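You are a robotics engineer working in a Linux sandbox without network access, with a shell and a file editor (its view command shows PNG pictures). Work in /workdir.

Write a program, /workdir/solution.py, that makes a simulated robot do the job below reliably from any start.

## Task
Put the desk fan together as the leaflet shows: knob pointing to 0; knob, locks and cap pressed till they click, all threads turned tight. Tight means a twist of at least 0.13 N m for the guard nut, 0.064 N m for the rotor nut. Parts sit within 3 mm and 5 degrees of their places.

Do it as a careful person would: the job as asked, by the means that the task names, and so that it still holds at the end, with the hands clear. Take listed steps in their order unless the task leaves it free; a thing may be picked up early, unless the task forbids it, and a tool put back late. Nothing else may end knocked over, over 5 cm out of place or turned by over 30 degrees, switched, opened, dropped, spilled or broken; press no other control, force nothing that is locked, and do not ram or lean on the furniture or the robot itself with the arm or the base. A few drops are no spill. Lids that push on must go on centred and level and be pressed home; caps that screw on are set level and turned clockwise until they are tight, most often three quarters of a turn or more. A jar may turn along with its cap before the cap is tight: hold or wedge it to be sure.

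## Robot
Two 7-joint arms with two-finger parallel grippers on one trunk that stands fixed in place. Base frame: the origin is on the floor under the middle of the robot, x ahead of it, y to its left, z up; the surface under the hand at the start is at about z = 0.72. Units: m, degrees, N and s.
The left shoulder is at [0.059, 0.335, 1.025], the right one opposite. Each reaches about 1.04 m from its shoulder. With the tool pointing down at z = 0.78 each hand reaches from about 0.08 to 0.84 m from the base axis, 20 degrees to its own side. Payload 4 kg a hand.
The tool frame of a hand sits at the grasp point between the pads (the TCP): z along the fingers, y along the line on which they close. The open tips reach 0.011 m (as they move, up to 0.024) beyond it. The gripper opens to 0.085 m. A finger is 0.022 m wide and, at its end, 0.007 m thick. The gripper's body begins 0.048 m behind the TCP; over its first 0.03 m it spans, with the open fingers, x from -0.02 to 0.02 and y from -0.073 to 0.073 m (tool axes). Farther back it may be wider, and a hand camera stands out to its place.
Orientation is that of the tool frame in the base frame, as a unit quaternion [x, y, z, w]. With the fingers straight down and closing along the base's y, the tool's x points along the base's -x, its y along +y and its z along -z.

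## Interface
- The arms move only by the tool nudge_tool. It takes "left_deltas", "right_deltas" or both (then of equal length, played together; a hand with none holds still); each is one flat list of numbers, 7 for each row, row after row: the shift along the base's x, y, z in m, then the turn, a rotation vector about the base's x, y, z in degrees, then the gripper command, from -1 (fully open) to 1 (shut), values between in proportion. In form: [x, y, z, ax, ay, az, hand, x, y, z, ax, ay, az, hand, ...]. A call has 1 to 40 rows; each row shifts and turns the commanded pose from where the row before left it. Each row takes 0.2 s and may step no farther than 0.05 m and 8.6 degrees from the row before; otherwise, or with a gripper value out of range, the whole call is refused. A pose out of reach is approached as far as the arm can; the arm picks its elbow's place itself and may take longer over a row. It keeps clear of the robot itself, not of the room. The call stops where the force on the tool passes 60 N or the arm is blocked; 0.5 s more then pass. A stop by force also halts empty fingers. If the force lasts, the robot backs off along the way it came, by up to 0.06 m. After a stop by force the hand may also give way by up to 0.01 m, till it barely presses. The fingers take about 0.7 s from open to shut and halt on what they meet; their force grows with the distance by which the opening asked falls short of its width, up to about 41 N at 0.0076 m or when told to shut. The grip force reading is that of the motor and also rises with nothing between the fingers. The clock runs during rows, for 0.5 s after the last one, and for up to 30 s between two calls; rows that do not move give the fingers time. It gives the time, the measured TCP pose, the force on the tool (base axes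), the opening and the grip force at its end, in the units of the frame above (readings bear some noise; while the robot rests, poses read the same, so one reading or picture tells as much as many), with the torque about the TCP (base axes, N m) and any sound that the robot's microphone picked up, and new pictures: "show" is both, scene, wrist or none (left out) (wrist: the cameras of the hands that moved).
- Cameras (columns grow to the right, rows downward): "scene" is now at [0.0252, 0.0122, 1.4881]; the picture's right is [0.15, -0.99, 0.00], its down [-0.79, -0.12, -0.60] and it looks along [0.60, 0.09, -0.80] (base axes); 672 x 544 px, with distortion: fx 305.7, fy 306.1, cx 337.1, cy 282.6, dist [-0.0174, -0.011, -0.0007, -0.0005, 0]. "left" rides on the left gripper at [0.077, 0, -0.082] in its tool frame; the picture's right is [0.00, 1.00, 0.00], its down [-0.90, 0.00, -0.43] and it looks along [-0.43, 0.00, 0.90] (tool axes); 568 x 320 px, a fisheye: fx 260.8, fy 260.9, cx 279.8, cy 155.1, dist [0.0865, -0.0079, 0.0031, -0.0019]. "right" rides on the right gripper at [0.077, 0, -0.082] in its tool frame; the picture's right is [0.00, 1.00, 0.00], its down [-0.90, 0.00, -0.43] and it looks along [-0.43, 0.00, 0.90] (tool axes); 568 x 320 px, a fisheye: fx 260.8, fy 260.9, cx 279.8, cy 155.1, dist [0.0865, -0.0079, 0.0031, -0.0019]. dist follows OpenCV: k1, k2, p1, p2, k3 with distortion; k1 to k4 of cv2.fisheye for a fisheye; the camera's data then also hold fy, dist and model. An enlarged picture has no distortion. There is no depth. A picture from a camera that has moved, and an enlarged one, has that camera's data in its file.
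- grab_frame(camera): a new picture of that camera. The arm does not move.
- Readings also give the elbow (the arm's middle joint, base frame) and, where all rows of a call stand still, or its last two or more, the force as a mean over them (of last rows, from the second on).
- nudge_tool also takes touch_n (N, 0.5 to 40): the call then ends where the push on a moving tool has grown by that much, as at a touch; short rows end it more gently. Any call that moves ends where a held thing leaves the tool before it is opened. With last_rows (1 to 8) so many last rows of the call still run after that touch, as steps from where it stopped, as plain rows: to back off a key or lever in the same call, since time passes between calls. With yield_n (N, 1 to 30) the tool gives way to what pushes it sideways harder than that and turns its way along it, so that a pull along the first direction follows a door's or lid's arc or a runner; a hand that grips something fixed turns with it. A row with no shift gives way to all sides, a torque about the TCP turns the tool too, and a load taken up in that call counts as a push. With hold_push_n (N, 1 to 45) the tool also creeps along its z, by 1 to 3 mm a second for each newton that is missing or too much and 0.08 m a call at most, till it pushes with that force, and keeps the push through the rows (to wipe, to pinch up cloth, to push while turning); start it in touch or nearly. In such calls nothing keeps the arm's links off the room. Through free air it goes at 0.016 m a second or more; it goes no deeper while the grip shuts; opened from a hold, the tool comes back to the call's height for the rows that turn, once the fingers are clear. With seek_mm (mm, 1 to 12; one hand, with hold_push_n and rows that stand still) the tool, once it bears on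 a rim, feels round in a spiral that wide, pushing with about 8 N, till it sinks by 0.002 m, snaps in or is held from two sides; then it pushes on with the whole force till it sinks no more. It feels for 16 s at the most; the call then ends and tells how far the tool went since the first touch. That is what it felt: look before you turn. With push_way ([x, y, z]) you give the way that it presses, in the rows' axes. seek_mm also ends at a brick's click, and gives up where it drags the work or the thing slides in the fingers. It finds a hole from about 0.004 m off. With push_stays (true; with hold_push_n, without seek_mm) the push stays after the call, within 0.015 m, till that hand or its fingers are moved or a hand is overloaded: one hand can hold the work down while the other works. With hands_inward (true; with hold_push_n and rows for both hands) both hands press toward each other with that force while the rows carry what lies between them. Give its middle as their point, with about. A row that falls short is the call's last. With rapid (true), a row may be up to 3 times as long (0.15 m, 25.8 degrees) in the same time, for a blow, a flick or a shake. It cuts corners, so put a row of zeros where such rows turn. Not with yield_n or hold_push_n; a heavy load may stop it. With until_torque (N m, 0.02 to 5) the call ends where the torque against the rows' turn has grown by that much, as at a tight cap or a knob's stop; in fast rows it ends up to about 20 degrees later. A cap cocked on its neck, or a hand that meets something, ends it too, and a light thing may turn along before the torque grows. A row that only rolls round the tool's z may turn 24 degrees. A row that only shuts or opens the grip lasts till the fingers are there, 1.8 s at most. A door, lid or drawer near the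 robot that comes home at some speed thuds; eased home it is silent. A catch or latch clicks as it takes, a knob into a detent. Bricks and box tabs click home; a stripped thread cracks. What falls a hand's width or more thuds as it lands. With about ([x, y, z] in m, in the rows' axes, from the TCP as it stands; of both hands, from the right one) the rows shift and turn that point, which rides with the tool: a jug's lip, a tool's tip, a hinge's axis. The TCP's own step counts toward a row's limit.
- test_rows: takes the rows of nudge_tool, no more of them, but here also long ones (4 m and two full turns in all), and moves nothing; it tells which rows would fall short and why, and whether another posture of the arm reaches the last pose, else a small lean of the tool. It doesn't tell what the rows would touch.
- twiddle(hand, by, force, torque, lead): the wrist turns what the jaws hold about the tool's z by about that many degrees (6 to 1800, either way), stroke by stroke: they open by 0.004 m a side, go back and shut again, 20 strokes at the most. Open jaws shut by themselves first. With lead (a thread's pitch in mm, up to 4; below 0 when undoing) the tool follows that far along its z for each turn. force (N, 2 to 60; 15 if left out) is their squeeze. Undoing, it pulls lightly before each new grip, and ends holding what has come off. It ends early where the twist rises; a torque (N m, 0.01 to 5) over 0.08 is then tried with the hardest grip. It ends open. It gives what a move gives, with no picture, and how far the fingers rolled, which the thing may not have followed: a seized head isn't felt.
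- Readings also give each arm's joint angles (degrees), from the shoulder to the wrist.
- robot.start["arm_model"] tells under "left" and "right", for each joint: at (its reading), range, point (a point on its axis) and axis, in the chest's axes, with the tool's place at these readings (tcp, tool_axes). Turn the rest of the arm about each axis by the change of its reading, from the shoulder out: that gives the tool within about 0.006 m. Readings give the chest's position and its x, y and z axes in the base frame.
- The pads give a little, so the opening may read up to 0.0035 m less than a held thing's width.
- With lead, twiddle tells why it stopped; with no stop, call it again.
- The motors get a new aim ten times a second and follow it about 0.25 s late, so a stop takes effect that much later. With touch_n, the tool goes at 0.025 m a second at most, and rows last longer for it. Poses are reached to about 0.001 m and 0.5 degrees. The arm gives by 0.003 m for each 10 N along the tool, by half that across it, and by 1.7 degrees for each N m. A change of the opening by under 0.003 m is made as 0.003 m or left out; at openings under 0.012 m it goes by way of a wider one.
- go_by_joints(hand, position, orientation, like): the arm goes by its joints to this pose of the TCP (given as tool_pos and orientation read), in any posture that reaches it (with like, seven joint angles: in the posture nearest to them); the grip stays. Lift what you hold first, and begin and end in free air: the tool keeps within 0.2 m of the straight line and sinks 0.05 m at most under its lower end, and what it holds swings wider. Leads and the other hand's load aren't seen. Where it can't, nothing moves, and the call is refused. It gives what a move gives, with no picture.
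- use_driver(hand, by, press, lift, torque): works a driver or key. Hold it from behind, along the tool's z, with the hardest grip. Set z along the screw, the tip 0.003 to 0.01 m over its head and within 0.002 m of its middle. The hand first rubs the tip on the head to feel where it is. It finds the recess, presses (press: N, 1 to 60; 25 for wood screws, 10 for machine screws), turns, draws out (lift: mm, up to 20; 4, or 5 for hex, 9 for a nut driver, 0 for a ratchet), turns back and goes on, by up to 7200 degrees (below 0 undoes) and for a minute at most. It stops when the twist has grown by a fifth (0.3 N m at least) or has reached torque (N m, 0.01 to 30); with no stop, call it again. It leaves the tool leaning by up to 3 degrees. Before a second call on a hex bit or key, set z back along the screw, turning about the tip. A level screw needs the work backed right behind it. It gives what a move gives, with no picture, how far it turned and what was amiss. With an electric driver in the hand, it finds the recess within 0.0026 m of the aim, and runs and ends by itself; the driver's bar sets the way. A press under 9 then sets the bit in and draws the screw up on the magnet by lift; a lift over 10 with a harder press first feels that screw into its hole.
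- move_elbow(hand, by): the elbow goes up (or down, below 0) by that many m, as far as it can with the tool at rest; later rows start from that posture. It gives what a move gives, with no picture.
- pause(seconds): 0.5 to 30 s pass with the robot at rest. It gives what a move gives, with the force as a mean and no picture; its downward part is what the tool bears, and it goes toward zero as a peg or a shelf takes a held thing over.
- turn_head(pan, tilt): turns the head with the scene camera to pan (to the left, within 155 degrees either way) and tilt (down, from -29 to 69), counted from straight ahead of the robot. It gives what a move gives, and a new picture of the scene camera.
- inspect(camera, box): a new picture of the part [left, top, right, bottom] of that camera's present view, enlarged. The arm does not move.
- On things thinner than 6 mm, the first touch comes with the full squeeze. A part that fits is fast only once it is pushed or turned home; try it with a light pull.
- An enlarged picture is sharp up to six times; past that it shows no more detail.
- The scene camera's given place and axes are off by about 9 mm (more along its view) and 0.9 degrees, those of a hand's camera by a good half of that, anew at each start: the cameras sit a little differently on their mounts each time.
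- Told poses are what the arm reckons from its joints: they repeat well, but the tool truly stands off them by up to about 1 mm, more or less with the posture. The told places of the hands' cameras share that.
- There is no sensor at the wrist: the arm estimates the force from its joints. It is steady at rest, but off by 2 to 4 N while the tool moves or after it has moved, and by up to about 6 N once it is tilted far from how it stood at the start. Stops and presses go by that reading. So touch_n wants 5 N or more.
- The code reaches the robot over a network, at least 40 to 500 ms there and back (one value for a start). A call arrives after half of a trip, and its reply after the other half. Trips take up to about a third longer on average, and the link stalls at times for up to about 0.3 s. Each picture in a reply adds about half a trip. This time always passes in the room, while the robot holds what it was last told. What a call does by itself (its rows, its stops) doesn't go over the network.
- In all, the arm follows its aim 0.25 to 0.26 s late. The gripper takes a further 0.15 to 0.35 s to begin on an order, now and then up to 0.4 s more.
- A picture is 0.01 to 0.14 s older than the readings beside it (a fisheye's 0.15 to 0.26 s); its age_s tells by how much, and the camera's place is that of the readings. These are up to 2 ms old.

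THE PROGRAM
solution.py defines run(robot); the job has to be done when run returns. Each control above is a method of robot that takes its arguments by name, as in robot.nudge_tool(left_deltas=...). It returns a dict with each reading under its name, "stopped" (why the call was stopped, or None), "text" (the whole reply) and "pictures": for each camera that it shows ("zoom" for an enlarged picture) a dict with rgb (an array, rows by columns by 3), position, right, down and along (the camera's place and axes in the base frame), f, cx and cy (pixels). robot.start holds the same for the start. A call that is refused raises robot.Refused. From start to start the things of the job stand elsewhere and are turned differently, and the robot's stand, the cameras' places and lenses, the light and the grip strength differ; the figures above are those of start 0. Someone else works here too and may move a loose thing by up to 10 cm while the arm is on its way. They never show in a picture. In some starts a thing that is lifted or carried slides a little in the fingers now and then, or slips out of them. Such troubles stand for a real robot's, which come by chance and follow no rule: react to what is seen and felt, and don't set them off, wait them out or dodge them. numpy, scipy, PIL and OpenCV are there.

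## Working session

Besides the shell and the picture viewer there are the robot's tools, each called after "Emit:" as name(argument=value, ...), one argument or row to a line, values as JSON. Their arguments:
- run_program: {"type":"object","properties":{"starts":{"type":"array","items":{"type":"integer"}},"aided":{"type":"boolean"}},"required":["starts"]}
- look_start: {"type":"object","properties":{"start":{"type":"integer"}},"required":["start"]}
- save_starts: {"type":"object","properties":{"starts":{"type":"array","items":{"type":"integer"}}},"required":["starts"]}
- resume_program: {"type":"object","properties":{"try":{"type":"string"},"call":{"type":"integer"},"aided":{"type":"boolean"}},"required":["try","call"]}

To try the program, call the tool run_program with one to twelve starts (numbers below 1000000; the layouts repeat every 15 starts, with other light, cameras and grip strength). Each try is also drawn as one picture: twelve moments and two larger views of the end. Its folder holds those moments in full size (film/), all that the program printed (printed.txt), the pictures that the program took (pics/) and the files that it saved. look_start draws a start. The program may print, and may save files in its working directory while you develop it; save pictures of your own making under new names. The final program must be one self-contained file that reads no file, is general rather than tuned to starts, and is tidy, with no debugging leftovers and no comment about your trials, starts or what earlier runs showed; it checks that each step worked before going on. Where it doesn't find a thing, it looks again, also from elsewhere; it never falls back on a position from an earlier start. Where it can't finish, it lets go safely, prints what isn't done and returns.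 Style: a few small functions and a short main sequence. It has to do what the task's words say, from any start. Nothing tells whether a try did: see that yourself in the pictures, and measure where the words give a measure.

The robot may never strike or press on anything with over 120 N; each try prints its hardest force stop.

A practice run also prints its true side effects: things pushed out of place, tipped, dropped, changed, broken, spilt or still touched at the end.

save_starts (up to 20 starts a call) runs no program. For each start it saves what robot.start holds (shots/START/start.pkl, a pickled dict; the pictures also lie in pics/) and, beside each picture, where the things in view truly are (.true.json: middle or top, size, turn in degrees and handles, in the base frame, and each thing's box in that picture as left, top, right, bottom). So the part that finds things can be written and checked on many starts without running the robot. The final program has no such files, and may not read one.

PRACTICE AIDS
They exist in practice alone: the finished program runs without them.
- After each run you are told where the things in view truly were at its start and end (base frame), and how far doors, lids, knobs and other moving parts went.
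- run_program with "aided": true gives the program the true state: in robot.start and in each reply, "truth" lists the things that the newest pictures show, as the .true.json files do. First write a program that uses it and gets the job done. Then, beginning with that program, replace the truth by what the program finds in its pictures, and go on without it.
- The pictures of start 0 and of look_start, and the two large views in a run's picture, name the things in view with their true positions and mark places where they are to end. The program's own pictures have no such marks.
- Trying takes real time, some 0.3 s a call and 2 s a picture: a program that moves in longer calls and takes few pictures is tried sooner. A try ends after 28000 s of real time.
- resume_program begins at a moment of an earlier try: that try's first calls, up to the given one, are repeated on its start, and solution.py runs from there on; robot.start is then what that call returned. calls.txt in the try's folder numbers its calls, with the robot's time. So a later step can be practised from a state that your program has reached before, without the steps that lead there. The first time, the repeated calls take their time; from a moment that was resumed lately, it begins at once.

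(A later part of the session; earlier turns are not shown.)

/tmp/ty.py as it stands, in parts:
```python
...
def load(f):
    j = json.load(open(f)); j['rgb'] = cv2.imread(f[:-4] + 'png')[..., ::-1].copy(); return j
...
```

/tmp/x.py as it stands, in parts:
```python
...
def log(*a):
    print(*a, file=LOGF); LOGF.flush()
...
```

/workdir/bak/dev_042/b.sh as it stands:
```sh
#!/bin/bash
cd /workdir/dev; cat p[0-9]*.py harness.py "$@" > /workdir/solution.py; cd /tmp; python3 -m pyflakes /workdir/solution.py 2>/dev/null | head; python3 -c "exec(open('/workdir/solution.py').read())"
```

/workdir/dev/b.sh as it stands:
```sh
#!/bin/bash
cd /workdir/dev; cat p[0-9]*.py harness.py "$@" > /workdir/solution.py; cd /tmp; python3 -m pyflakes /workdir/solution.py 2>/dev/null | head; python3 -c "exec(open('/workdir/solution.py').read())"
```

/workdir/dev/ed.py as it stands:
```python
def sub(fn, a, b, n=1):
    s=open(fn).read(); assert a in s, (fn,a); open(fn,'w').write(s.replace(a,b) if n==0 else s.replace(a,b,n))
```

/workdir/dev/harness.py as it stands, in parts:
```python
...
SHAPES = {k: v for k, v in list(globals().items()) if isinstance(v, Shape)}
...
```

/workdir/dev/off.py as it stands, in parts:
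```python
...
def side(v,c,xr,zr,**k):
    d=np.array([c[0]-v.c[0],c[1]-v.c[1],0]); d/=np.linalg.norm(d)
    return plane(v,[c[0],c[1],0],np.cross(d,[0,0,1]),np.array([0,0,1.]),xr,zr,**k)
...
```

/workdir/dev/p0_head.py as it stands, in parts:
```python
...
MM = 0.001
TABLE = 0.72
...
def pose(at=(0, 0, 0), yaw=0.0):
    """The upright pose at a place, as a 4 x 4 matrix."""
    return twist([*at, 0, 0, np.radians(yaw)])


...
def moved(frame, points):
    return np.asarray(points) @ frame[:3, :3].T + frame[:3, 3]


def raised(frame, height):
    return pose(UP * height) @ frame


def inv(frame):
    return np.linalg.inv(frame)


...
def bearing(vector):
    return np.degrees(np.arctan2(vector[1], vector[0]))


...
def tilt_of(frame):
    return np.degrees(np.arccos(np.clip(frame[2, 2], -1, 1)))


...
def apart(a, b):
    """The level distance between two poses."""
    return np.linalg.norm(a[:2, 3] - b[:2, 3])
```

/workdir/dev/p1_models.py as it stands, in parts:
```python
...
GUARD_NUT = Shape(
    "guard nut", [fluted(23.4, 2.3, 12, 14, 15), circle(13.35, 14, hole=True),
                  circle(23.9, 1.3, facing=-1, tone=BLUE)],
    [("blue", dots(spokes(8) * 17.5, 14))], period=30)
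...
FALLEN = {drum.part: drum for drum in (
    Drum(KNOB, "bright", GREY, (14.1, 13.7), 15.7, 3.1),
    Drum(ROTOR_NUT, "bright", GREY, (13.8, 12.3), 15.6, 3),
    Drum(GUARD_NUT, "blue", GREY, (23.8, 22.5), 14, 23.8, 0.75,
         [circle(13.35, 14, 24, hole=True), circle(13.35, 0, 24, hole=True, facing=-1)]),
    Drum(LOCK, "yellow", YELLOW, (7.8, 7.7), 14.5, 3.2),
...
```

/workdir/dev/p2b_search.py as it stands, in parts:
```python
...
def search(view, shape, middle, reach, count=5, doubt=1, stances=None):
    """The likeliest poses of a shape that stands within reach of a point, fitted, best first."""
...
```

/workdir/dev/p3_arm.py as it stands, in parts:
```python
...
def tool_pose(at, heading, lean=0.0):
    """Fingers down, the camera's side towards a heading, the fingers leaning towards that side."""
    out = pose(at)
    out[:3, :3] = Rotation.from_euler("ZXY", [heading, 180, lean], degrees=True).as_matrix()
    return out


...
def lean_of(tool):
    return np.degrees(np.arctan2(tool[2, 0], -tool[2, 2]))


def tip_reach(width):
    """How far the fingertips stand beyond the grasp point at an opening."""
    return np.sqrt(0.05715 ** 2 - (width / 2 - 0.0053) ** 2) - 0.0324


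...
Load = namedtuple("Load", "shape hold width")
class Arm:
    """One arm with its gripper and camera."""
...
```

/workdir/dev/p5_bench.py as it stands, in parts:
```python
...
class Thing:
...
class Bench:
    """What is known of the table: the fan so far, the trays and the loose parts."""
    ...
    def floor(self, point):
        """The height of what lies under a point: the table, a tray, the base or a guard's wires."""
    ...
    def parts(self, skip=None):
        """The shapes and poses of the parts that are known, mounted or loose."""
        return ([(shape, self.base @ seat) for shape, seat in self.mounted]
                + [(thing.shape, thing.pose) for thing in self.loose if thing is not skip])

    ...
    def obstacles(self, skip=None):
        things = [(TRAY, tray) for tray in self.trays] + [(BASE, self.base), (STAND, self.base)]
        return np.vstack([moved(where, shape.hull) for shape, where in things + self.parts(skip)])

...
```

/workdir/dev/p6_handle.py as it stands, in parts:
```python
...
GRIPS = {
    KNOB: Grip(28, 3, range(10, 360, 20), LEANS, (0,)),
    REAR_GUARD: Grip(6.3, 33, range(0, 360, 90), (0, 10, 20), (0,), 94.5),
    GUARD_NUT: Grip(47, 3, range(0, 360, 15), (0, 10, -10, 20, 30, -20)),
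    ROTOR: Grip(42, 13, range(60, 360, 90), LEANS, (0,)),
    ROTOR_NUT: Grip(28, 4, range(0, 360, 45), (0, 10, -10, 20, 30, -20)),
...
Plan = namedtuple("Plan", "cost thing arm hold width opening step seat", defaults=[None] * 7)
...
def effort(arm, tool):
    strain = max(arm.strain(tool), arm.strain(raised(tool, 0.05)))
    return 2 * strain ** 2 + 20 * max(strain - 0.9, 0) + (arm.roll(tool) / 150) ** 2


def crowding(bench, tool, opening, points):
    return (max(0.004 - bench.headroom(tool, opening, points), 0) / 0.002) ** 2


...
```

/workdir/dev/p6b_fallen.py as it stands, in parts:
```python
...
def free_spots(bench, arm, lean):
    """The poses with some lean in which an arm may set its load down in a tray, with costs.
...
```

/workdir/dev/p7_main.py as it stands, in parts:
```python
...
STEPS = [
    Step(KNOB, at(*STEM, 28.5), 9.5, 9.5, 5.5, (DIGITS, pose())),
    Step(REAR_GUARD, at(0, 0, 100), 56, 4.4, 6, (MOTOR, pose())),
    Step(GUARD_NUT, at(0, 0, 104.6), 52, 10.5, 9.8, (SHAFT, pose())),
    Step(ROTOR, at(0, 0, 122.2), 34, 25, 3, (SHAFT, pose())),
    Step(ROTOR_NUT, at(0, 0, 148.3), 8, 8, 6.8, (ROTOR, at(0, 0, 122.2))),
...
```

```bash
cd /workdir/dev; cat p6b_fallen.py; cat e_way.py e_one.py; cat /tmp/o.py; cat q.sh sm.sh lg.sh fl.sh
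```

```text
# ---------------------------------------------------------------- parts that have moved or fallen

def cheapest(options, surcharge, limit=np.inf):
    """The best of some options (cost, ...), with a surcharge that is slow to work out."""
    least, best = limit, None
    for cost, *option in sorted(options, key=lambda option: option[0]):
        if cost < least and (total := cost + surcharge(*option)) < least:
            least, best = total, option
    if best is None:
        raise Trouble("there is no room for the hand")
    return best


def tumbled(bench, view, shape, point, reach):
    """Where a picture shows a part that may lie askew, the surest first."""
    far, finds = (3, 3, 5, 15, 15, 8) if shape.part in FALLEN else (4, 4, 10, 6, 6, 4), []
    for find in bench.sight(view, shape, point, reach)[:4]:
        where, score = coloured(view, shape, refit([view], shape, find.pose, (1, 1, 1, 0, 0, 3), far))
        whole = min(0.4 + weakest(view, shape, where), 1) if shape.part in FALLEN else 1
        finds.append(Fit(where, score * whole))
    log('tumbled', shape.name, *[(pstr(f.pose), round(float(f.score), 2)) for f in finds])  #DBG
    return ranked(find for find in finds if find.score > 0.3)


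def propped(bench, view, shape, point):
    """Where a picture shows a large part that leans on the fan or lies on it, towards a point."""
    side = pose(bench.base[:3, 3], bearing(point - bench.base[:3, 3]))
    top, leaning, lying = bench.obstacles()[:, 2].max() - TABLE, [], []
    for way, slope, yaw, sag in RNG.random((500, 4)):
        steep, flat = (pose(yaw=yaw_of(side) + span * (way - 0.5)) @ twist([0, 0, 0, 0, most * slope, 0])
                       @ pose(yaw=90 * yaw) for span, most in ((100, 1.3), (360, 0.55)))
        leaning.append(raised(steep, -moved(steep, shape.hull)[:, 2].min()))
        lying.append(raised(flat, top - 0.055 * sag))
    finds = []
    for away, stances in ((0.13, leaning), (0.04, lying)):
        for find in search(view, shape, moved(side, (away, 0, 0)), 0.07, 4, 8, stances):
            find = ranked(fit([view], shape, find.pose @ turn, (3, 3, 8, 4, 4, 3), starts=12)
                          for turn in shape.stances)[0]
            find = fit([view], shape, find.pose, (2, 2, 4, 2, 2, 2))
            if unit(moved(inv(find.pose), view.camera[:3, 3]))[2] > 0.3:
                finds.append(coloured(view, shape, find))
    log('propped', shape.name, *[(pstr(f.pose), round(float(f.score), 2)) for f in ranked(finds)[:3]])  #DBG
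    return ranked(finds)


def peer(bench, drum, where):
    """A close picture of a small part, with as much of one end in it as may be."""
    middle, points = moved(where, drum.middle), bench.obstacles()
    fan = [(45, 28, 156)] + [(100, 100, 190)] * bool(len(bench.mounted) > 1 and middle[2] < ALOFT)

    def option(arm, side, distance, roll, lean):
        ray = unit(np.r_[side, 1])
        eye = middle + distance * ray
        tool = tool_pose((0, 0, 0), bearing(eye - arm.shoulder) + roll, lean)
        tool[:3, 3] = eye - moved(tool, arm.eye[:3, 3])
        hid = (arm.unseen(tool, OPEN, None, moved(where, drum.hull[::20])).any()
               or hidden(moved(inv(bench.base), [middle]), moved(inv(bench.base), eye), fan)[0])
        return (effort(arm, tool) + 10 * distance + 20 * hid + 8 * ray @ (tool @ arm.eye)[:3, 2]
                - 6 * abs(ray @ where[:3, 2]), arm, tool)

    sides = [(0, 0), *0.45 * spokes(8), *0.9 * spokes(12)]
    ways = product(bench.arms, sides, (0.18, 0.24, 0.3), (0, -45, 45, -90, 90), (0, 20, 40))
    arm, tool = cheapest((option(*way) for way in ways),
                         lambda _, tool: crowding(bench, raised(tool, -0.01), OPEN, points))
    arm.opening = OPEN
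    bench.take(arm).travel(tool)
    return arm.look(drum, where)


def examine(bench, drum, where):
    """Notes how a small part lies, if a close look shows it near a pose. Tells whether it does."""
    for _ in range(3):
        view = peer(bench, drum, where)
        finds = tumbled(bench, view, drum, moved(where, drum.middle), 0.035)
        if not finds or finds[0].score < 0.35:
            return False
        where = finds[0].pose
        ray = unit(moved(inv(where), view.camera[:3, 3]))
        if abs(ray[2]) > 0.35:
            break
    else:
        return False
    facing = where if ray[2] < 0 else where @ drum.flip
    ring = fit([view], drum.underside, facing, (0.8, 0.8, 3, 0, 0, 0))
    thing = Thing(drum, facing if ring.score * view.unglared > drum.plain else facing @ drum.flip)
    if tilt_of(thing.pose) < 15:
        upright = bench.sight(view, drum.part, thing.pose[:3, 3], 0.01)
        if upright and upright[0].score > SURE:
            thing = Thing(drum.part, upright[0].pose)
        elif tilt_of(thing.pose) < 6:
            thing.pose = thing.pose @ drum.flip
    log('examined', drum.name, pstr(thing.pose), f'tilt {tilt_of(thing.pose):.0f} score {finds[0].score:.2f} ring {ring.score:.2f} end {ray[2]:.2f}', thing.shape is drum.part)  #DBG
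    tr(bench, None, drum, thing.pose)  #DBG
    bench.loose.append(thing)
    return True


def haunts(bench, shape):
    """Where to look for a part: where it was, where the head sees one, on the fan, everywhere.

    Small white parts are not looked for on the fan: they can't be told from its wires.
    """
    yield from [on_table(where)[:3, 3] for where in bench.doubts]
    finds = [find for view, area in zip(bench.scene_views(), AREAS)
             for find in bench.sight(view, FALLEN.get(shape, shape), area, 0.26)]
    yield from (on_table(find.pose)[:3, 3] for find in ranked(finds)[:3])
    if shape not in (KNOB, ROTOR_NUT):
        ring = moved(bench.base, dots(spokes(6) * (50 + shape.radius / MM), 100))
        yield from sorted(ring, key=lambda place: sum(
            apart(pose(place), where) for where in bench.doubts[:1]))
    yield from np.array([*product((0.5, 0.7), (0.45, 0.25, 0.05, -0.15, -0.35), [TABLE])])


def hunt(bench, shape):
    """Looks for a missing part till it is found, and notes how it lies."""
    look = FALLEN.get(shape, shape)
    for place in haunts(bench, shape):
        view = bench.overview(place)
        upright = [find for find in bench.sight(view, shape, place, REACH)[:1] if find.score > SURE]
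        askew = (propped(bench, view, shape, place) if look is shape and place[2] > ALOFT
                 else tumbled(bench, view, look, place, REACH))
        for find in upright + askew:
            if look is shape and find.score > SURE:
                return bench.loose.append(Thing(shape, find.pose))
            if look is not shape and examine(bench, look, find.pose):
                return
    raise Lost(f"the {shape.name} is nowhere to be seen")


def next_slope(drum, slope):
    """The slope to which a part's axis is to be turned next, the slack in it, the steepest lean.

    A stout part that is upside down is first laid on its side. A flat one would not stay there,
    and is turned on till it topples the right way.
    """
    steady = np.degrees(np.arctan2(drum.height, 2 * drum.radius))
    if slope < 135:
        return 0, 45 - steady / 2, 63
    return (90, steady / 2, 63) if steady > 20 else (54, 6, 86)


def pinches(bench, thing):
    """The ways to grip a fallen part, each with a cost and with the turn that it allows.

    A part that can't be turned where it lies is only moved, if need be by its ends.
    """
    drum, axis = thing.shape, thing.pose[:3, 2]
    middle = moved(thing.pose, drum.middle)
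    for heading, lean in product(bearing(axis) + np.arange(0, 360, 15), range(-40, 41, 10)):
        along, across, up = axis @ pose(yaw=heading)[:3, :3]
        slope = wrap(np.degrees(np.arctan2(along, up)) - 90) + 90
        aim, slack, steepest = next_slope(drum, slope)
        turn, width = min(slope - aim, steepest - lean), GRIPS[drum.part].width * MM
        short = (slope - aim - turn) / slack
        cost = 1.5 * short + abs(lean) / 50 + max(lean + turn - 63, 0) / 10 + 5 * abs(across)
        if abs(across) > 0.97:
            cost, turn, width = 8 + abs(lean) / 50, 0, drum.height
        elif abs(across) > 0.25:
            continue
        elif short > 1 or not -30 < slope < 225:
            cost, turn = 7 + abs(lean) / 50 + 5 * abs(across), 0
        for shift, lift in product((2, -4), (1.5, 5, 9)):
            tips = tool_pose(middle, heading, lean) @ at(shift * (-1 if lean > 0 else 1), 0, 4)
            low = bench.floor(middle) + (lift + 11 * abs(np.sin(np.radians(lean)))) * MM
            tips = raised(tips, max(low - tips[2, 3], 0))
            bite = -moved(inv(tips), middle)[2] / MM + 3 * abs(up)
            tool = tips @ pose((0, 0, -tip_reach(width)))
            for arm in bench.arms:
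                yield (cost + lift / 10 + 0.3 * (shift < 0) + max(2 - bite, 0) ** 2 / 4 + effort(arm, tool),
                       turn, Plan(cost, thing, arm, inv(thing.pose) @ tool, width, width + 0.012))


def free_spots(bench, arm, lean):
    """The poses with some lean in which an arm may set its load down in a tray, with costs.

    A steep hand keeps to the arm's own tray, and a level one straight ahead of the shoulder:
    the forearm is then too low to pass over the fan or what stands beside the trays.
    """
    drum, trays = arm.load.shape, sorted(bench.trays, key=partial(apart, pose(arm.shoulder)))
    for tray, x, y in product(trays[:1 if lean > 45 else 2], np.linspace(-0.075, 0.075, 6),
                              np.linspace(-0.15, 0.15, 11)):
        spot = moved(tray, (x, y, 0.004))
        gap = min(0.117 - abs(x), 0.192 - abs(y), *[apart(where, pose(spot)) - shape.radius
                                                    for shape, where in bench.parts()]) - drum.radius
        clutter = sum(apart(thing.pose, tray) < 0.2 for thing in bench.loose)
        for roll in [0] if lean > 65 else range(-60, 61, 20):
            heading = bearing(spot - arm.shoulder) + roll
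            tool = tool_pose((0, 0, 0), heading, lean)
            part = tool @ inv(arm.load.hold)
            foot = [*moved(part, drum.middle)[:2], moved(part, drum.hull)[:, 2].min()]
            goal = pose(spot - foot) @ tool
            goal = raised(goal, max(TABLE + 0.013 - hand_corners(goal, OPEN)[6:, :, 2].min(), 0))
            yield (effort(arm, goal) + effort(arm, tool_pose(spot, heading, -20)) + (roll / 50) ** 2
                   + (max(0.05 - gap, 0) / 0.015) ** 2 + 100 * (gap < 0.003) + clutter / 3, goal)


def turn_up(bench, thing):
    """Gives a fallen part up to a quarter turn towards standing, and sets it down in a tray."""
    points = bench.obstacles(thing)

    def hindrance(_, way):
        tool = thing.pose @ way.hold
        return jinx(bench, tool) + sum(crowding(bench, tool, gap, points)
                                       for gap in (way.width, way.opening))

    turn, way = cheapest(pinches(bench, thing), hindrance)
    arm, lean = way.arm, lean_of(thing.pose @ way.hold) + turn
    pick(bench, way)
    goal, = cheapest(free_spots(bench, arm, lean), lambda goal: jinx(bench, goal)
                     + crowding(bench, raised(goal, 0.003), way.opening, points), 20)
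    log(f'turn {turn:.0f} to lean {lean:.0f} roll {arm.roll(goal):.0f} room {bench.headroom(raised(goal, 0.005), way.opening, points) * 1000:.0f}', pstr(goal @ inv(arm.load.hold)))  #DBG
    bench.misses.append(goal)
    set_down(bench, arm, goal)
    bench.misses.pop()
    arm.rise()


def stand_up(bench, shape):
    """Sees to it that all loose parts of a shape are found and stand upright."""
    for _ in range(12):
        doubtful = [thing for thing in bench.loose if thing.shape is FALLEN.get(shape)]
        if doubtful:
            bench.loose.remove(doubtful[0])
            bench.doubts = [doubtful[0].pose]
            if examine(bench, doubtful[0].shape, doubtful[0].pose) and bench.loose[-1].shape is not shape:
                turn_up(bench, bench.loose[-1])
        elif shape in bench.missing():
            hunt(bench, shape)
        else:
            return
    raise Lost(f"the {shape.name} does not get upright")

# drops parts on the way to the fan (practice only)
RNG2 = np.random.default_rng()
_move = Arm.move
def _mv(s, goal, step=0.035, **o):
    sh = s.load.shape if s.load else None
    if CARRY[0] and DROPS.get(sh, 0) > 0 and apart(s.tool, goal) > 0.06 and goal[2, 3] > 0.85:
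        DROPS[sh] -= 1
        path = s.path(s.tool, goal, step)
        back = RNG2.uniform(*BACK.get(sh, (0, 0.08)))
        k = min([i for i, p in enumerate(path) if apart(p, goal) <= back] + [len(path) - 1])
        k = max(k - 2, 1)
        rows = [[*(b - a)[:3, 3], *Rotation.from_matrix((b @ inv(a))[:3, :3]).as_rotvec(degrees=True), 1.0 if i < k else 1 - 2 * (s.load.width + 0.008) / OPEN]
                for i, (a, b) in enumerate(zip(path, path[1:]))][:k + 4][:37]
        rows += [[0] * 6 + [1 - 2 * (s.load.width + 0.008) / OPEN]] * 3
        hold, s.opening = s.load.hold, s.load.width + 0.008
        s.load = None
        s.note(s.robot.nudge_tool(**{f"{s.side}_deltas": [float(v) for r in rows for v in r]}))
        s.spill = s.tool @ inv(hold)
        log('=== drop', sh.name, f'back {back*1000:.0f}', pstr(s.spill))
        DROPPED.append(sh)
        raise Trouble('dropped on purpose')
    return _move(s, goal, step, **o)
Arm.move = _mv
CARRY, DROPPED = [0], []
_ss = sight_seat
def sight_seat(*a):
    CARRY[0] = 1
    try: return _ss(*a)
    finally: CARRY[0] = 0
_la = look_again
class Enough(BaseException): pass
def look_again(bench):
    _la(bench)
    if DROPPED:
        sh = DROPPED.pop()
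        bench.take(None); bench.robot.grab_frame(camera='scene')
        save_state(bench, f'drop{bench.robot.n}')
        if bench.robot.truth:
            ts = [t for t in bench.robot.truth if t['name'] == TNAMES[sh.name]]
            if sh is LOCK: ts = [t for t in ts if all(np.linalg.norm(t['centre'][:2] - w[:2, 3]) > 0.008 for s_, w in bench.parts() if s_ is LOCK)]
            out = [(np.round(moved(inv(bench.base), t['centre']) * 1000).astype(int).tolist(), t.get('tilt')) for t in ts]
            print('DROP', sh.name, bench.robot.n, out); log('DROP', sh.name, out, ts)
            if STOP and ts and ((ts[0].get('tilt') or 0) > 10 or ts[0]['centre'][2] > 0.78):
                for p in (ts[0]['centre'], ts[0]['centre'] + np.array([0.06, -0.06, 0]), bench.doubts[0][:3, 3]):
                    bench.overview(p)
                for i, v in enumerate(bench.scene_views()): keep(v, f'scene{i}')
                raise Enough
_run = run
def run(robot):
    try: _run(robot)
    except Enough: pass
BACK = {REAR_GUARD: (0, 0.16), FRONT_GUARD: (0, 0.2), ROTOR: (0, 0.17)}
STOP = True

class Enough(BaseException): pass
_sv = save_state
def save_state(b, tag):
    _sv(b, tag)
    if tag[0] == 's' and tag != 'survey': print('mounted', tag); raise Enough
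_run1 = run
def run(robot):
    try: _run1(robot)
    except Enough: pass
DROPS={KNOB:1, LOCK:3, CAP:2}; STOP=False
#!/bin/bash
sed -n "/${2:-.}/,/${3:-@@@}/p" /workdir/runs/$1/log.txt | grep -E "^(plan|propped|turn|examined|forgot|landed|released|TROUBLE|===|DROP)|hardest" | sed -E 's/ tilt \(-?0.0,-?0.0\)//g; s/p=.*q=\[[-0-9,]*\]//; s/\.[0-9]([,)])/\1/g; s/ \[\{.*//' | cut -c1-${W:-150}
#!/bin/bash
# sm.sh dir from : summary lines
sed -n "/${2:-.}/,/${3:-@@@}/p" /workdir/runs/$1/log.txt | grep -E "^(plan|turn|examined|forgot|landed|released|tightened|touch|pressed|TROUBLE|===|X ${X})|twidd.*stopped|heard|left the tool|hardest" | sed -E 's/ tilt \(-?0.0,-?0.0\)//g; s/\{.hand.*rolled:/ /; s/ strain.*room/ room/; s/p=.*q=\[[-0-9,]*\]//' | cut -c1-${W:-110}
#!/bin/bash
# lg.sh dir from-pattern : log without the plain moves
sed -n "/${2:-.}/,/${3:-@@@}/p" /workdir/runs/$1/log.txt | grep -v -E '^  #[0-9]+ [0-9]+s (nudge|go_by) [lr] (\{.hand.*\})? p=.*q=\[[-0-9,]*\]$' | sed -E 's/ q=\[[-0-9,]*\]//; s/ T=\[[^]]*\]//; s/the commanded pose is now the measured one//; s/np.float64//g' | cut -c1-${W:-210}
#!/bin/bash
grep -E "^(=== drop|TROUBLE|plan turn|turn|examined|forgot|TRUE)" /workdir/runs/$1/log.txt | sed -E "s/\(' fan base'[^)]*\) //; s/ yaw [-0-9.]+ tilt \([^)]*\)//; s/\('[a-z ]+', \[/[/g; s/, [-0-9.]+, ([0-9]+)\)/ \1/g" | awk '/^TRUE/{printf " %s", substr($0,6,70); next} {printf "\n%s", $0}' | sed -E 's/\.[0-9]([,)])/\1/g; s/examined/ex/; s/plan turn/pl/' | cut -c1-${W:-150}
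```

View /workdir/start0/pics/000_scene.png

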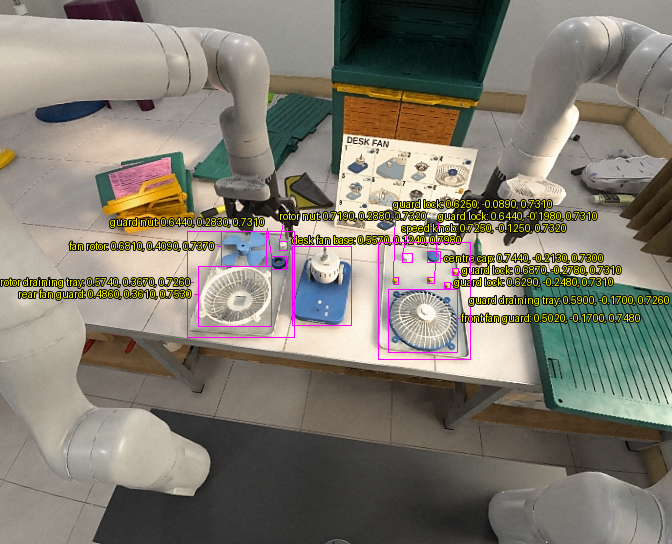

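```bash
cd /workdir/dev; W=170 ./q.sh 049_start324 | head -30; echo; W=170 ./q.sh 049_start325 | head -20; ls /workdir/runs/049_start324 | grep -v -E '^(v|f)[0-9]' | head -30; ls /workdir/shots | head -50
```

```text
=== survey call 67 t=127
plan knob cost 0.09 right open 42 lean 20 roll 30 -15 strain 0.00 0.00 room 13.7 3.6 seat yaw 0 at (682,-230,724) yaw -90.5
=== drop knob back 9 (447,27,896) yaw -102.2 tilt (0,0)
TROUBLE dropped on purpose 81
=== drop91 call 91 t=200
DROP knob [([-7, -197, 8], 180)]
examined knob (409,69,734) yaw -180.0 tilt (0,-0) tilt 179 score 0.97 ring 0.99 end -1.00 False
examined knob (409,69,734) yaw -180.0 tilt (0,0) tilt 179 score 0.98 ring 0.99 end -1.00 False
plan turn knob 0.6 left lean -30 roll 54 width 28 at (409,69,734) yaw -180.0 tilt (0,0)
TROUBLE there is no room for the hand 117
examined knob (409,69,734) yaw -180.0 tilt (0,-0) tilt 179 score 0.98 ring 0.99 end -1.00 False
examined knob (409,69,734) yaw -180.0 tilt (0,0) tilt 179 score 0.97 ring 0.99 end -1.00 False
plan turn knob 0.6 left lean -30 roll 57 width 28 at (409,69,734) yaw -180.0 tilt (0,0)
TROUBLE there is no room for the hand 157
examined knob (411,70,734) yaw -180.0 tilt (0,-0) tilt 179 score 0.98 ring 0.99 end -1.00 False
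examined knob (411,70,734) yaw -180.0 tilt (0,0) tilt 180 score 0.98 ring 0.99 end -1.00 False
plan turn knob 0.6 left lean -30 roll 48 width 28 at (411,70,734) yaw -180.0 tilt (0,0)
TROUBLE there is no room for the hand 197
examined knob (412,70,737) yaw -180.0 tilt (-0,0) tilt 180 score 0.97 ring 0.96 end 1.00 False
examined knob (412,70,737) yaw -180.0 tilt (-0,-0) tilt 180 score 0.97 ring 0.96 end 1.00 False
plan turn knob 0.6 left lean -30 roll 50 width 28 at (412,70,737) yaw -180.0 tilt (-0,-0)
TROUBLE there is no room for the hand 237
examined knob (412,70,734) yaw -180.0 tilt (0,-0) tilt 179 score 0.98 ring 0.99 end -1.00 False
examined knob (412,70,734) yaw -180.0 tilt (0,0) tilt 179 score 0.98 ring 0.99 end -1.00 False
plan turn knob 0.7 left lean -30 roll -55 width 28 at (412,70,734) yaw -180.0 tilt (0,0)
TROUBLE there is no room for the hand 277
examined knob (412,70,737) yaw -180.0 tilt (-0,0) tilt 180 score 0.97 ring 0.97 end 1.00 False
examined knob (412,70,734) yaw -180.0 tilt (1,-0) tilt 179 score 0.97 ring 0.99 end -1.00 False
plan turn knob 0.7 left lean -30 roll -60 width 28 at (412,70,734) yaw -180.0 tilt (1,-0)
TROUBLE there is no room for the hand 317

=== survey call 55 t=108
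plan knob cost 1.60 right open 42 lean 20 roll 49 -44 strain 0.00 0.00 room 14.2 5.1 seat yaw 80 at (786,-315,724) yaw -119.7
TROUBLE the knob is not where it was 64
examined knob (743,-275,723) yaw -119.1 tilt 0 score 0.77 ring 0.11 end 1.00 True
plan knob cost 1.49 right open 42 lean 20 roll 67 -44 strain 0.07 0.00 room 7.5 5.1 seat yaw 60 at (743,-275,723) yaw -119.1
=== drop knob back 69 (666,31,895) yaw -200.9 tilt (0,-0)
TROUBLE dropped on purpose 87
=== drop95 call 95 t=201
examined knob (627,33,763) yaw -180.0 tilt 180 score 0.99 ring 0.99 end -1.00 False
examined knob (627,33,766) yaw -180.0 tilt (-0,0) tilt 179 score 0.98 ring 0.97 end 1.00 False
plan turn knob 0.6 left lean -30 roll 82 width 28 at (627,33,766) yaw -180.0 tilt (-0,0)
TROUBLE there is no room for the hand 117
examined knob (627,32,763) yaw -180.0 tilt 180 score 0.99 ring 0.99 end -1.00 False
plan turn knob 0.6 left lean -30 roll 87 width 28 at (627,32,763) yaw -180.0
TROUBLE there is no room for the hand 153
examined knob (627,32,763) yaw -180.0 tilt 180 score 0.99 ring 0.99 end -1.00 False
plan turn knob 0.6 left lean -30 roll 87 width 28 at (627,32,763) yaw -180.0
TROUBLE there is no room for the hand 189
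examined knob (627,32,767) yaw -180.0 tilt (-0,0) tilt 179 score 0.97 ring 0.97 end 1.00 False
plan turn knob 0.7 left lean -30 roll 95 width 28 at (627,32,767) yaw -180.0 tilt (-0,0)
calls.txt
film
film.png
log.txt
pics
printed.txt
solution.py
state_drop91.pkl
state_survey.pkl
0
1
10
11
12
13
14
2
3
4
5
6
7
8
9
```

```bash
cd /workdir/dev; nproc; cat > /tmp/offl.py <<'EOF'
import sys, glob, re, os, pickle, time
os.chdir('/tmp')
src = ''.join(open(f).read() for f in sorted(glob.glob('/workdir/dev/p[0-9]*.py'))) + open('/workdir/dev/harness.py').read()
exec(src)
def bench_of(fn):
    d = pickle.load(open(fn, 'rb')); b = Bench.__new__(Bench); d.pop('n')
    arms = []
    for x in d['arms']:
        a = Arm.__new__(Arm); a.__dict__.update(x); a.load = a.spill = None; arms.append(a)
    b.doubts = []; b.misses = []; b.__dict__.update(d); b.arms = arms
    b.loose = [Thing(SHAPES[k], T) for k, T in d['loose']]; b.mounted = [(SHAPES[k], T) for k, T in d['mounted']]
    return b
LAY = {}
for fn in sorted(glob.glob('/workdir/runs/*/state_survey.pkl')):
    s = int(re.search(r'start(\d+)', fn).group(1))
    if len(pickle.load(open(fn, 'rb'))['loose']) == 11: LAY[s % 15] = fn
def at_step(lay, k):
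    b = bench_of(LAY[lay])
    for st in STEPS[:k]:
        b.loose.remove([t for t in b.loose if t.shape is st.shape][0]); b.mounted.append((st.shape, st.seat))
    return b
EOF
cat > /tmp/t1.py <<'EOF'
exec(open('/tmp/offl.py').read())
print(sorted(LAY))
from multiprocessing import Pool
def job(lay):
    out = []
    for k in (0, 2, 4, 6, 10):
        b = at_step(lay, k); sh = STEPS[k].shape; drum = FALLEN[sh]
        t = [t for t in b.loose if t.shape is sh][0]; b.loose.remove(t)
        points = b.obstacles(); row = []
        for arm in b.arms:
            for lean in (45, 60, 80):
                hold = inv(pose((0,0,0)) @ drum.stances[2]) @ tool_pose(moved(drum.stances[2], drum.middle), 0, lean) @ pose((0,0,0.004-tip_reach(GRIPS[sh].width*MM)))
                arm.load = Load(drum, hold, 0.03)
                op = GRIPS[sh].width*MM + 0.012
                best = 99
                for c, g in sorted(free_spots(b, arm, lean), key=lambda o: o[0]):
                    if c > best: break
                    best = min(best, c + crowding(b, raised(g, 0.003), op, points))
                row.append(round(best))
        out.append(f'{sh.name}:{row}')
    return lay, out
for r in Pool(4).map(job, sorted(LAY)): print(r[0], *r[1])
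EOF
time python3 /tmp/t1.py | sed 's/, /,/g'
```

```text
2
[0,1,2,4,5,6,7,8,9,10,11,12,13,14]
0 knob:[51,99,99,6,6,54] guard nut:[2,2,11,7,7,99] rotor nut:[0,1,3,6,6,54] lock:[0,1,3,2,2,6] cap:[0,1,3,0,1,3]
1 knob:[69,99,99,10,11,99] guard nut:[1,2,7,13,13,99] rotor nut:[0,1,4,10,12,99] lock:[0,1,4,2,2,4] cap:[0,1,4,0,1,3]
2 knob:[87,99,99,7,7,87] guard nut:[1,1,8,9,9,89] rotor nut:[0,1,3,7,7,87] lock:[0,1,3,2,2,6] cap:[0,1,3,0,1,3]
4 knob:[28,99,99,7,7,52] guard nut:[2,2,10,9,9,56] rotor nut:[0,1,4,7,7,52] lock:[0,1,4,2,2,4] cap:[0,1,4,0,1,3]
5 knob:[69,99,99,7,7,89] guard nut:[1,1,7,9,9,89] rotor nut:[1,1,4,7,7,89] lock:[1,1,4,2,2,4] cap:[1,1,4,0,1,3]
6 knob:[48,99,99,6,6,56] guard nut:[2,2,9,8,8,66] rotor nut:[0,1,3,6,7,56] lock:[0,1,3,2,2,5] cap:[0,1,3,0,1,3]
7 knob:[99,99,99,17,17,99] guard nut:[1,1,9,19,19,99] rotor nut:[0,1,3,17,17,99] lock:[0,1,3,2,2,4] cap:[0,1,3,0,1,3]
8 knob:[91,99,99,5,5,97] guard nut:[2,2,8,3,6,96] rotor nut:[0,1,3,3,4,97] lock:[0,1,3,2,2,5] cap:[0,1,3,0,1,3]
9 knob:[67,99,99,3,4,50] guard nut:[2,2,17,4,5,62] rotor nut:[0,1,3,3,3,50] lock:[0,1,4,2,2,4] cap:[0,1,3,0,1,3]
10 knob:[99,99,99,8,8,99] guard nut:[1,1,5,8,11,99] rotor nut:[0,1,3,5,8,99] lock:[0,1,3,2,2,5] cap:[0,1,3,0,1,3]
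11 knob:[67,99,99,6,7,62] guard nut:[2,2,9,8,8,99] rotor nut:[0,1,3,5,7,62] lock:[0,1,3,2,2,4] cap:[0,1,3,0,1,3]
12 knob:[54,99,99,11,11,74] guard nut:[1,2,8,17,17,76] rotor nut:[0,1,3,11,11,74] lock:[0,1,3,2,2,4] cap:[0,1,3,0,1,3]
13 knob:[35,99,99,10,12,58] guard nut:[2,2,12,14,14,64] rotor nut:[0,1,3,10,12,58] lock:[0,1,3,2,2,4] cap:[0,1,3,0,1,3]
14 knob:[35,99,99,7,7,65] guard nut:[2,2,9,10,10,66] rotor nut:[0,1,4,7,7,65] lock:[0,1,4,2,2,6] cap:[0,1,3,0,1,3]
real	0m27.526s
user	0m53.936s
sys	0m0.180s
```

```bash
cd /workdir/dev; cp -r /workdir/dev /workdir/bak/dev_049; cat ed.py; python3 - <<'EOF'
exec(open('ed.py').read())
f='p6b_fallen.py'
sub(f,'''def pinches(bench, thing):
''','''def roomy(bench):
    """The arms whose own trays are the emptiest, each with that tray."""
    trays = {arm: min(bench.trays, key=partial(apart, pose(arm.shoulder))) for arm in bench.arms}
    filled = {arm: sum(thing.shape.radius ** 2 for thing in bench.loose
                       if apart(thing.pose, tray) < 0.2) for arm, tray in trays.items()}
    return {arm: trays[arm] for arm in trays if filled[arm] < min(filled.values()) + 0.003}


def pinches(bench, thing):
''')
sub(f,'''    drum, axis = thing.shape, thing.pose[:3, 2]
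    middle = moved(thing.pose, drum.middle)
    for heading, lean in product(bearing(axis) + np.arange(0, 360, 15), range(-40, 41, 10)):
''','''    drum, axis, free = thing.shape, thing.pose[:3, 2], roomy(bench)
    middle, headings = moved(thing.pose, drum.middle), bearing(axis) + np.arange(0, 360, 15)
    for arm, heading, lean in product(bench.arms, headings, range(-40, 41, 10)):
''')
sub(f,'''        turn, width = min(slope - aim, steepest - lean), GRIPS[drum.part].width * MM
        short = (slope - aim - turn) / slack
''','''        turn = min(slope - aim, (steepest if arm in free else STEEP) - lean)
        short, width = (slope - aim - turn) / slack, GRIPS[drum.part].width * MM
''')
sub(f,'''            for arm in bench.arms:
                yield (cost + lift / 10 + 0.3 * (shift < 0) + max(2 - bite, 0) ** 2 / 4 + effort(arm, tool),
                       turn, Plan(cost, thing, arm, inv(thing.pose) @ tool, width, width + 0.012))
''','''            extra = lift / 10 + 0.3 * (shift < 0) + max(2 - bite, 0) ** 2 / 4 + effort(arm, tool)
            yield (cost + extra, lean + turn,
                   Plan(cost, thing, arm, inv(thing.pose) @ tool, width, width + 0.012))
''')
sub(f,'with the turn that it allows.','with the lean that turns it.')
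sub(f,'''    drum, trays = arm.load.shape, sorted(bench.trays, key=partial(apart, pose(arm.shoulder)))
    for tray, x, y in product(trays[:1 if lean > 45 else 2], np.linspace(-0.075, 0.075, 6),
                              np.linspace(-0.15, 0.15, 11)):
''','''    drum = arm.load.shape
    trays = [tray for owner, tray in roomy(bench).items() if owner is arm or lean <= STEEP]
    for tray, x, y in product(trays, np.linspace(-0.075, 0.075, 6), np.linspace(-0.15, 0.15, 11)):
''')
sub(f,'''        clutter = sum(apart(thing.pose, tray) < 0.2 for thing in bench.loose)
''','')
sub(f,' + clutter / 3, goal)',', goal)')
sub(f,'''    turn, way = cheapest(pinches(bench, thing), hindrance)
    arm, lean = way.arm, lean_of(thing.pose @ way.hold) + turn
''','''    lean, way = cheapest(pinches(bench, thing), hindrance)
    arm = way.arm
''')
sub(f,"log(f'turn {turn:.0f} to lean","log(f'turn to lean")
sub(f,'''def cheapest(''','''STEEP = 45


def cheapest(''')
sub(f,'''have moved or fallen

STEEP''','''have moved or fallen

STEEP''')
EOF
cat > /tmp/t2.py <<'EOF'
exec(open('/tmp/offl.py').read())
from multiprocessing import Pool
def best_of(options, sur):
    least, best = 1e9, None
    for c, *o in sorted(options, key=lambda o: o[0]):
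        if c < least and (t := c + sur(*o)) < least: least, best = t, o
    return least, best
def job(lay):
    out = []; rng = np.random.default_rng(lay)
    for k in (0, 2, 4):
      for rep in range(2):
        b = at_step(lay, k); sh = STEPS[k].shape; drum = FALLEN[sh]
        t = [t for t in b.loose if t.shape is sh][0]; b.loose.remove(t)
        points = b.obstacles()
        while True:
            p = np.array([rng.uniform(0.42, 0.76), b.base[1,3] + rng.uniform(-0.3, 0.3), TABLE])
            if np.linalg.norm(points[:, :2] - p[:2], axis=1).min() > drum.radius + 0.012 and all(apart(w, pose(p)) > s.radius + drum.radius for s, w in b.parts()): break
        p[2] = b.floor(p)
        thing = Thing(drum, pose(p) @ (drum.flip if rep == 0 else drum.stances[2 + rng.integers(30)])); hist = []
        for it in range(5):
            b.loose.append(thing); points = b.obstacles(thing)
            c1, (lean, way) = best_of(pinches(b, thing), lambda _, way: sum(crowding(b, thing.pose @ way.hold, g, points) for g in (way.width, way.opening)))
            b.loose.remove(thing); arm = way.arm; arm.load = Load(drum, way.hold, way.width)
            c2, g = best_of(free_spots(b, arm, lean), lambda goal: crowding(b, raised(goal, 0.003), way.opening, points))
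            hist.append(f'{arm.side[0]}{lean_of(thing.pose @ way.hold):.0f}>{lean:.0f}:{c1:.0f}/{c2:.0f}')
            new = g[0] @ inv(way.hold); arm.load = None
            tl = tilt_of(new); mid = moved(new, drum.middle); mid[2] = TABLE + 0.004
            if tl < 62 and (sh is GUARD_NUT or tl < 45): break
            thing = Thing(drum, pose(mid) @ drum.flip if tl > 135 else pose(mid, bearing(new[:3, 2])) @ drum.stances[2])
        out.append(f'{sh.name[:1]}{rep}[{" ".join(hist)}]')
    return lay, out
for r in Pool(2).imap(job, sorted(LAY)): print(r[0], *r[1])
EOF
time python3 /tmp/t2.py
```

```text
def sub(fn, a, b, n=1):
    s=open(fn).read(); assert a in s, (fn,a); open(fn,'w').write(s.replace(a,b) if n==0 else s.replace(a,b,n))
0 k0[r-30>60:1/4 r0>63:2/4] k1[r-30>60:2/4] g0[l-40>86:3/9] g1[l-30>60:1/1] r0[l-30>60:1/1 l-20>63:1/1] r1[r-30>45:3/33]
1 k0[l-40>45:4/67 r-30>60:2/10] k1[r-30>60:1/10] g0[l-40>86:3/5] g1[l-10>63:12/1] r0[l-30>60:2/1 l-20>63:1/1] r1[l-20>-20:36/0 l-30>60:1/1]
2 k0[r-30>60:2/5 r0>63:2/5] k1[r0>0:9/5 r0>63:2/5] g0[l-40>86:4/7] g1[l10>10:8/0 r-40>45:3/27] r0[l-30>60:2/1 l-20>63:1/1] r1[l-0>0:8/0 r-40>45:4/25]
4 k0[l-40>45:3/26 r-10>63:1/5] k1[l0>0:8/27 l-20>45:3/26] g0[l-40>86:3/8] g1[l-30>60:1/1] r0[r-40>45:3/32 l-30>60:1/1] r1[l10>10:9/0 l-30>60:1/1]
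5 k0[r-30>60:1/5 r0>63:2/5] k1[r10>10:7/5 r0>63:2/5] g0[l-40>86:3/5] g1[l-20>63:41/1] r0[l-30>60:1/1 l-20>63:1/1] r1[l-30>60:6/1]
6 k0[l-40>45:3/46 r-10>63:1/6] k1[r-30>60:4/5] g0[l-40>86:3/8] g1[r-40>45:3/16] r0[l-30>60:1/1 l-20>63:1/1] r1[l-30>60:6/1]
7 k0[r-30>60:2/15 r0>63:2/15] k1[r0>63:2/15] g0[l-30>-30:15/0 l-40>86:3/6] g1[r-40>45:2/30] r0[l-30>60:1/1 l-20>63:1/1] r1[r-40>45:2/28]
8 k0[r-30>60:2/3 r-10>63:1/3] k1[l-0>0:8/131 r-30>60:1/3] g0[l-40>86:3/7] g1[l-30>60:1/1] r0[l-30>60:1/1 l-20>63:1/1] r1[l-10>-10:8/0 r-40>45:3/3]
9 k0[r-30>60:2/2 r-20>63:1/2] k1[l-40>45:2/67] g0[l40>40:8/2 l-40>86:4/15] g1[r-40>45:2/3] r0[r-40>45:2/3 l-30>60:1/1] r1[l-30>60:2/1]
10 k0[r-30>60:2/6 r0>63:2/6] k1[r10>10:9/6 r-20>63:6/8] g0[l-40>86:3/4] g1[r30>30:8/7 l20>20:8/0 l-20>63:1/1] r0[l-30>60:1/1 l-20>63:1/1] r1[r-20>-20:9/7 l-30>60:3/1]
11 k0[l-40>45:3/65 r-10>63:1/5] k1[r0>63:2/5] g0[l-40>86:5/8] g1[l0>63:1/1] r0[l-30>60:1/1 l-20>63:1/1] r1[r-20>45:3/5]
12 k0[r-30>60:1/9 r-10>63:1/9] k1[r-10>63:2/9] g0[l-40>86:4/7] g1[l0>63:2/1] r0[l-30>60:2/1 l-20>63:1/1] r1[r-40>45:2/50]
13 k0[r-30>60:2/9 r-10>63:8/10] k1[r-30>60:1/10] g0[l-40>86:3/10] g1[l-30>60:1/2] r0[l-30>60:1/1 l-20>63:1/1] r1[l-30>60:1/1]
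14 k0[r-30>60:2/5 r-10>63:1/7] k1[l0>0:8/35 r-10>63:1/7] g0[r10>10:7/41 l-40>86:3/8] g1[l0>0:7/0 l0>0:7/0 l0>0:7/0 l0>0:7/0 l0>0:7/0] r0[l-30>60:1/1 l-20>63:1/1] r1[l-30>60:1/1]
real	0m33.654s
user	1m3.206s
sys	0m0.310s
```

```bash
cd /workdir/dev; python3 - <<'EOF'
exec(open('ed.py').read())
f='p6b_fallen.py'
sub(f,'''    trays = [tray for owner, tray in roomy(bench).items() if owner is arm or lean <= STEEP]
    for tray, x, y in product(trays, np.linspace(-0.075, 0.075, 6), np.linspace(-0.15, 0.15, 11)):
''','''    trays = [(owner, tray) for owner, tray in roomy(bench).items() if owner is arm or lean <= STEEP]
    for (owner, tray), x, y in product(trays, np.linspace(-0.075, 0.075, 6),
                                       np.linspace(-0.15, 0.15, 11)):
''')
sub(f,'''            yield (effort(arm, goal) + effort(arm, tool_pose(spot, heading, -20)) + (roll / 50) ** 2
''','''            regrip = tool_pose(spot, bearing(part[:, 2]) if abs(part[2, 2]) < 0.7 else heading, -20)
            yield (effort(arm, goal) + effort(owner, regrip) + (roll / 50) ** 2
''')
EOF
sed -i 's|hist.append(f.*|hist.append(f"{arm.side[0]}{lean_of(thing.pose @ way.hold):.0f}>{lean:.0f}:{c1:.0f}/{c2:.0f}" + (f"(s{arm.strain(g[0]):.1f} c{crowding(b, raised(g[0], 0.003), way.opening, points):.0f})" if c2 > 14 else ""))|' /tmp/t2.py; time python3 /tmp/t2.py
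```

```text
0 k0[r-30>60:1/4 r0>63:2/4] k1[r-30>60:2/4] g0[l-40>86:3/9] g1[l-30>60:1/1] r0[l-30>60:1/1 l-20>63:1/1] r1[r-30>45:3/0]
1 k0[l-40>45:4/4 r-30>60:1/10] k1[r-30>60:1/10] g0[l-40>86:3/5] g1[l-10>63:12/1] r0[l-30>60:2/1 l-20>63:1/1] r1[l-20>-20:36/0 l-10>63:1/1]
2 k0[r-30>60:2/5 r0>63:2/5] k1[r0>0:9/3 r-20>63:2/5] g0[l-40>86:4/7] g1[l10>10:8/3 l-30>60:2/1] r0[l-30>60:2/1 l-20>63:1/1] r1[l-0>0:8/3 l-30>60:2/1]
4 k0[l-40>45:3/3 r-10>63:1/5] k1[l0>0:8/6 r-20>63:2/5] g0[l-40>86:3/8] g1[l-30>60:1/1] r0[r-40>45:3/0 l-30>60:1/1] r1[l10>10:9/0 l-20>63:1/1]
5 k0[r-30>60:1/5 r0>63:2/5] k1[r10>10:7/5 r0>63:2/5] g0[l-40>86:3/5] g1[l-20>63:41/1] r0[l-30>60:1/1 l-20>63:1/1] r1[l-30>60:6/1]
6 k0[l-40>45:3/2 r-20>63:1/7] k1[r-30>60:4/5] g0[l-40>86:3/8] g1[r-40>45:3/0] r0[l-30>60:1/1 l0>63:2/1] r1[l-30>60:6/1]
7 k0[r-30>60:2/15(s0.0 c0) r0>63:2/15(s0.0 c0)] k1[r0>63:2/15(s0.0 c0)] g0[l-30>-30:15/0 l-40>86:3/6] g1[r-40>45:2/0] r0[l-30>60:1/1 l-20>63:1/1] r1[r-40>45:2/0]
8 k0[r-30>60:2/3 r-10>63:1/3] k1[l-0>0:8/55(s2.5 c0) r-20>63:1/4] g0[l-40>86:3/7] g1[l-30>60:1/1] r0[l-30>60:1/1 l-20>63:1/1] r1[l-10>-10:8/3 l-30>60:2/1]
9 k0[r-30>60:2/2 r-20>63:1/2] k1[l-40>45:2/1] g0[l40>40:8/2 l-40>86:4/15(s0.7 c0)] g1[r-40>45:2/0] r0[r-40>45:2/0 l-20>63:1/1] r1[l-30>60:2/1]
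10 k0[r-30>60:2/6 r0>63:2/6] k1[r10>10:9/3 r-30>60:2/7] g0[l-40>86:3/4] g1[r30>30:8/0 l-30>60:1/1] r0[l-30>60:1/1 l-20>63:1/1] r1[r-20>-20:9/8 l-30>60:3/1]
11 k0[l-40>45:3/3 r-20>63:1/5] k1[r0>63:2/5] g0[l-40>86:5/8] g1[l0>63:1/1] r0[l-30>60:1/1 l-20>63:1/1] r1[r-20>45:3/0]
12 k0[r-30>60:1/9 r-10>63:1/9] k1[r-10>63:2/9] g0[l-40>86:4/7] g1[l0>63:2/1] r0[l-30>60:2/1 l-20>63:1/1] r1[r-40>45:2/0]
13 k0[r-30>60:2/9 r-10>63:8/10] k1[r-30>60:1/10] g0[l-40>86:3/10] g1[l-30>60:1/2] r0[l-30>60:1/1 l-20>63:1/1] r1[l-30>60:1/1]
14 k0[r-30>60:2/5 r-10>63:1/7] k1[l0>0:8/10 r-20>63:1/7] g0[r10>10:7/2 l-40>86:3/8] g1[l0>0:7/3 l-30>60:2/1] r0[l-30>60:1/1 l-20>63:1/1] r1[l-30>60:1/1]
real	0m31.353s
user	1m0.203s
sys	0m0.232s
```

```bash
cd /workdir/dev; python3 - <<'EOF'
exec(open('ed.py').read())
f='p6b_fallen.py'
sub(f,"cost, turn, width = 8 + abs(lean) / 50, 0, drum.height","cost, turn, width = 8 + abs(lean) / 50, 25 - lean, drum.height")
sub(f,"way.opening, points), 20)","way.opening, points), 25)")
EOF
./b.sh e_one.py
```

```text
(no output)
```

Emit:
resume_program(
  try="049_start324",
  call=91,
)

```text
start 324: the program ran to its end; ended at 389 s after 102 calls; force stops 0; side effects: none; picture: runs/050_start324/film.png
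truly, at the start (base frame, m): desk fan base middle [0.562, 0.027, 0.798], turned -102.0 degrees; rear fan guard middle [0.43, 0.267, 0.753], turned -89.0 degrees; fan rotor middle [0.627, 0.306, 0.737], turned -44.0 degrees; front fan guard middle [0.457, -0.264, 0.748], turned -93.0 degrees; speed knob middle [0.682, -0.232, 0.732], turned -93.0 degrees; guard nut middle [0.584, 0.182, 0.731], turned -89.0 degrees; rotor nut middle [0.659, 0.184, 0.732], turned -89.0 degrees; guard lock middle [0.609, -0.192, 0.731], turned -93.0 degrees; guard lock middle [0.583, -0.269, 0.731], turned -81.0 degrees; guard lock middle [0.661, -0.268, 0.731], turned 65.0 degrees; guard lock middle [0.586, -0.222, 0.731], turned -170.0 degrees; centre cap middle [0.706, -0.358, 0.73], turned -144.0 degrees; rotor draining tray middle [0.518, 0.269, 0.726], turned -89.0 degrees; guard draining tray middle [0.545, -0.269, 0.726], turned -93.0 degrees
truly, at the end (base frame, m): desk fan base middle [0.562, 0.027, 0.798], turned -102.0 degrees; rear fan guard middle [0.43, 0.267, 0.753], turned -89.0 degrees; fan rotor middle [0.627, 0.306, 0.737], turned -44.0 degrees; front fan guard middle [0.457, -0.264, 0.748], turned -93.0 degrees; speed knob middle [0.482, 0.045, 0.757], turned -103.0 degrees; guard nut middle [0.584, 0.182, 0.731], turned -89.0 degrees; rotor nut middle [0.659, 0.184, 0.732], turned -89.0 degrees; guard lock middle [0.609, -0.192, 0.731], turned -93.0 degrees; guard lock middle [0.583, -0.269, 0.731], turned -81.0 degrees; guard lock middle [0.661, -0.268, 0.731], turned 65.0 degrees; guard lock middle [0.586, -0.222, 0.731], turned -170.0 degrees; centre cap middle [0.706, -0.358, 0.73], turned -144.0 degrees; right pink door pivot pin middle [0.608,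 0.699, 0.866], slid to -0.0 (shut 0.0, open 0.008); right pink door handle screw middle [0.641, 0.683, 0.884], turned to 0.0 degrees (shut 0.0, open 720.0); rotor draining tray middle [0.518, 0.269, 0.726], turned -89.0 degrees; guard draining tray middle [0.544, -0.269, 0.726], turned -93.0 degrees
truly, parts that move: right pink door pivot pin slides from 0 (shut) to 8 (open) mm: -0 at the start, -0 to -0 on the way, -0 at the end; right pink door handle screw turns from 0 (shut) to 720 (open) degrees: 0 at the start, 0 to 0 on the way, 0 at the end
mounted s0
```

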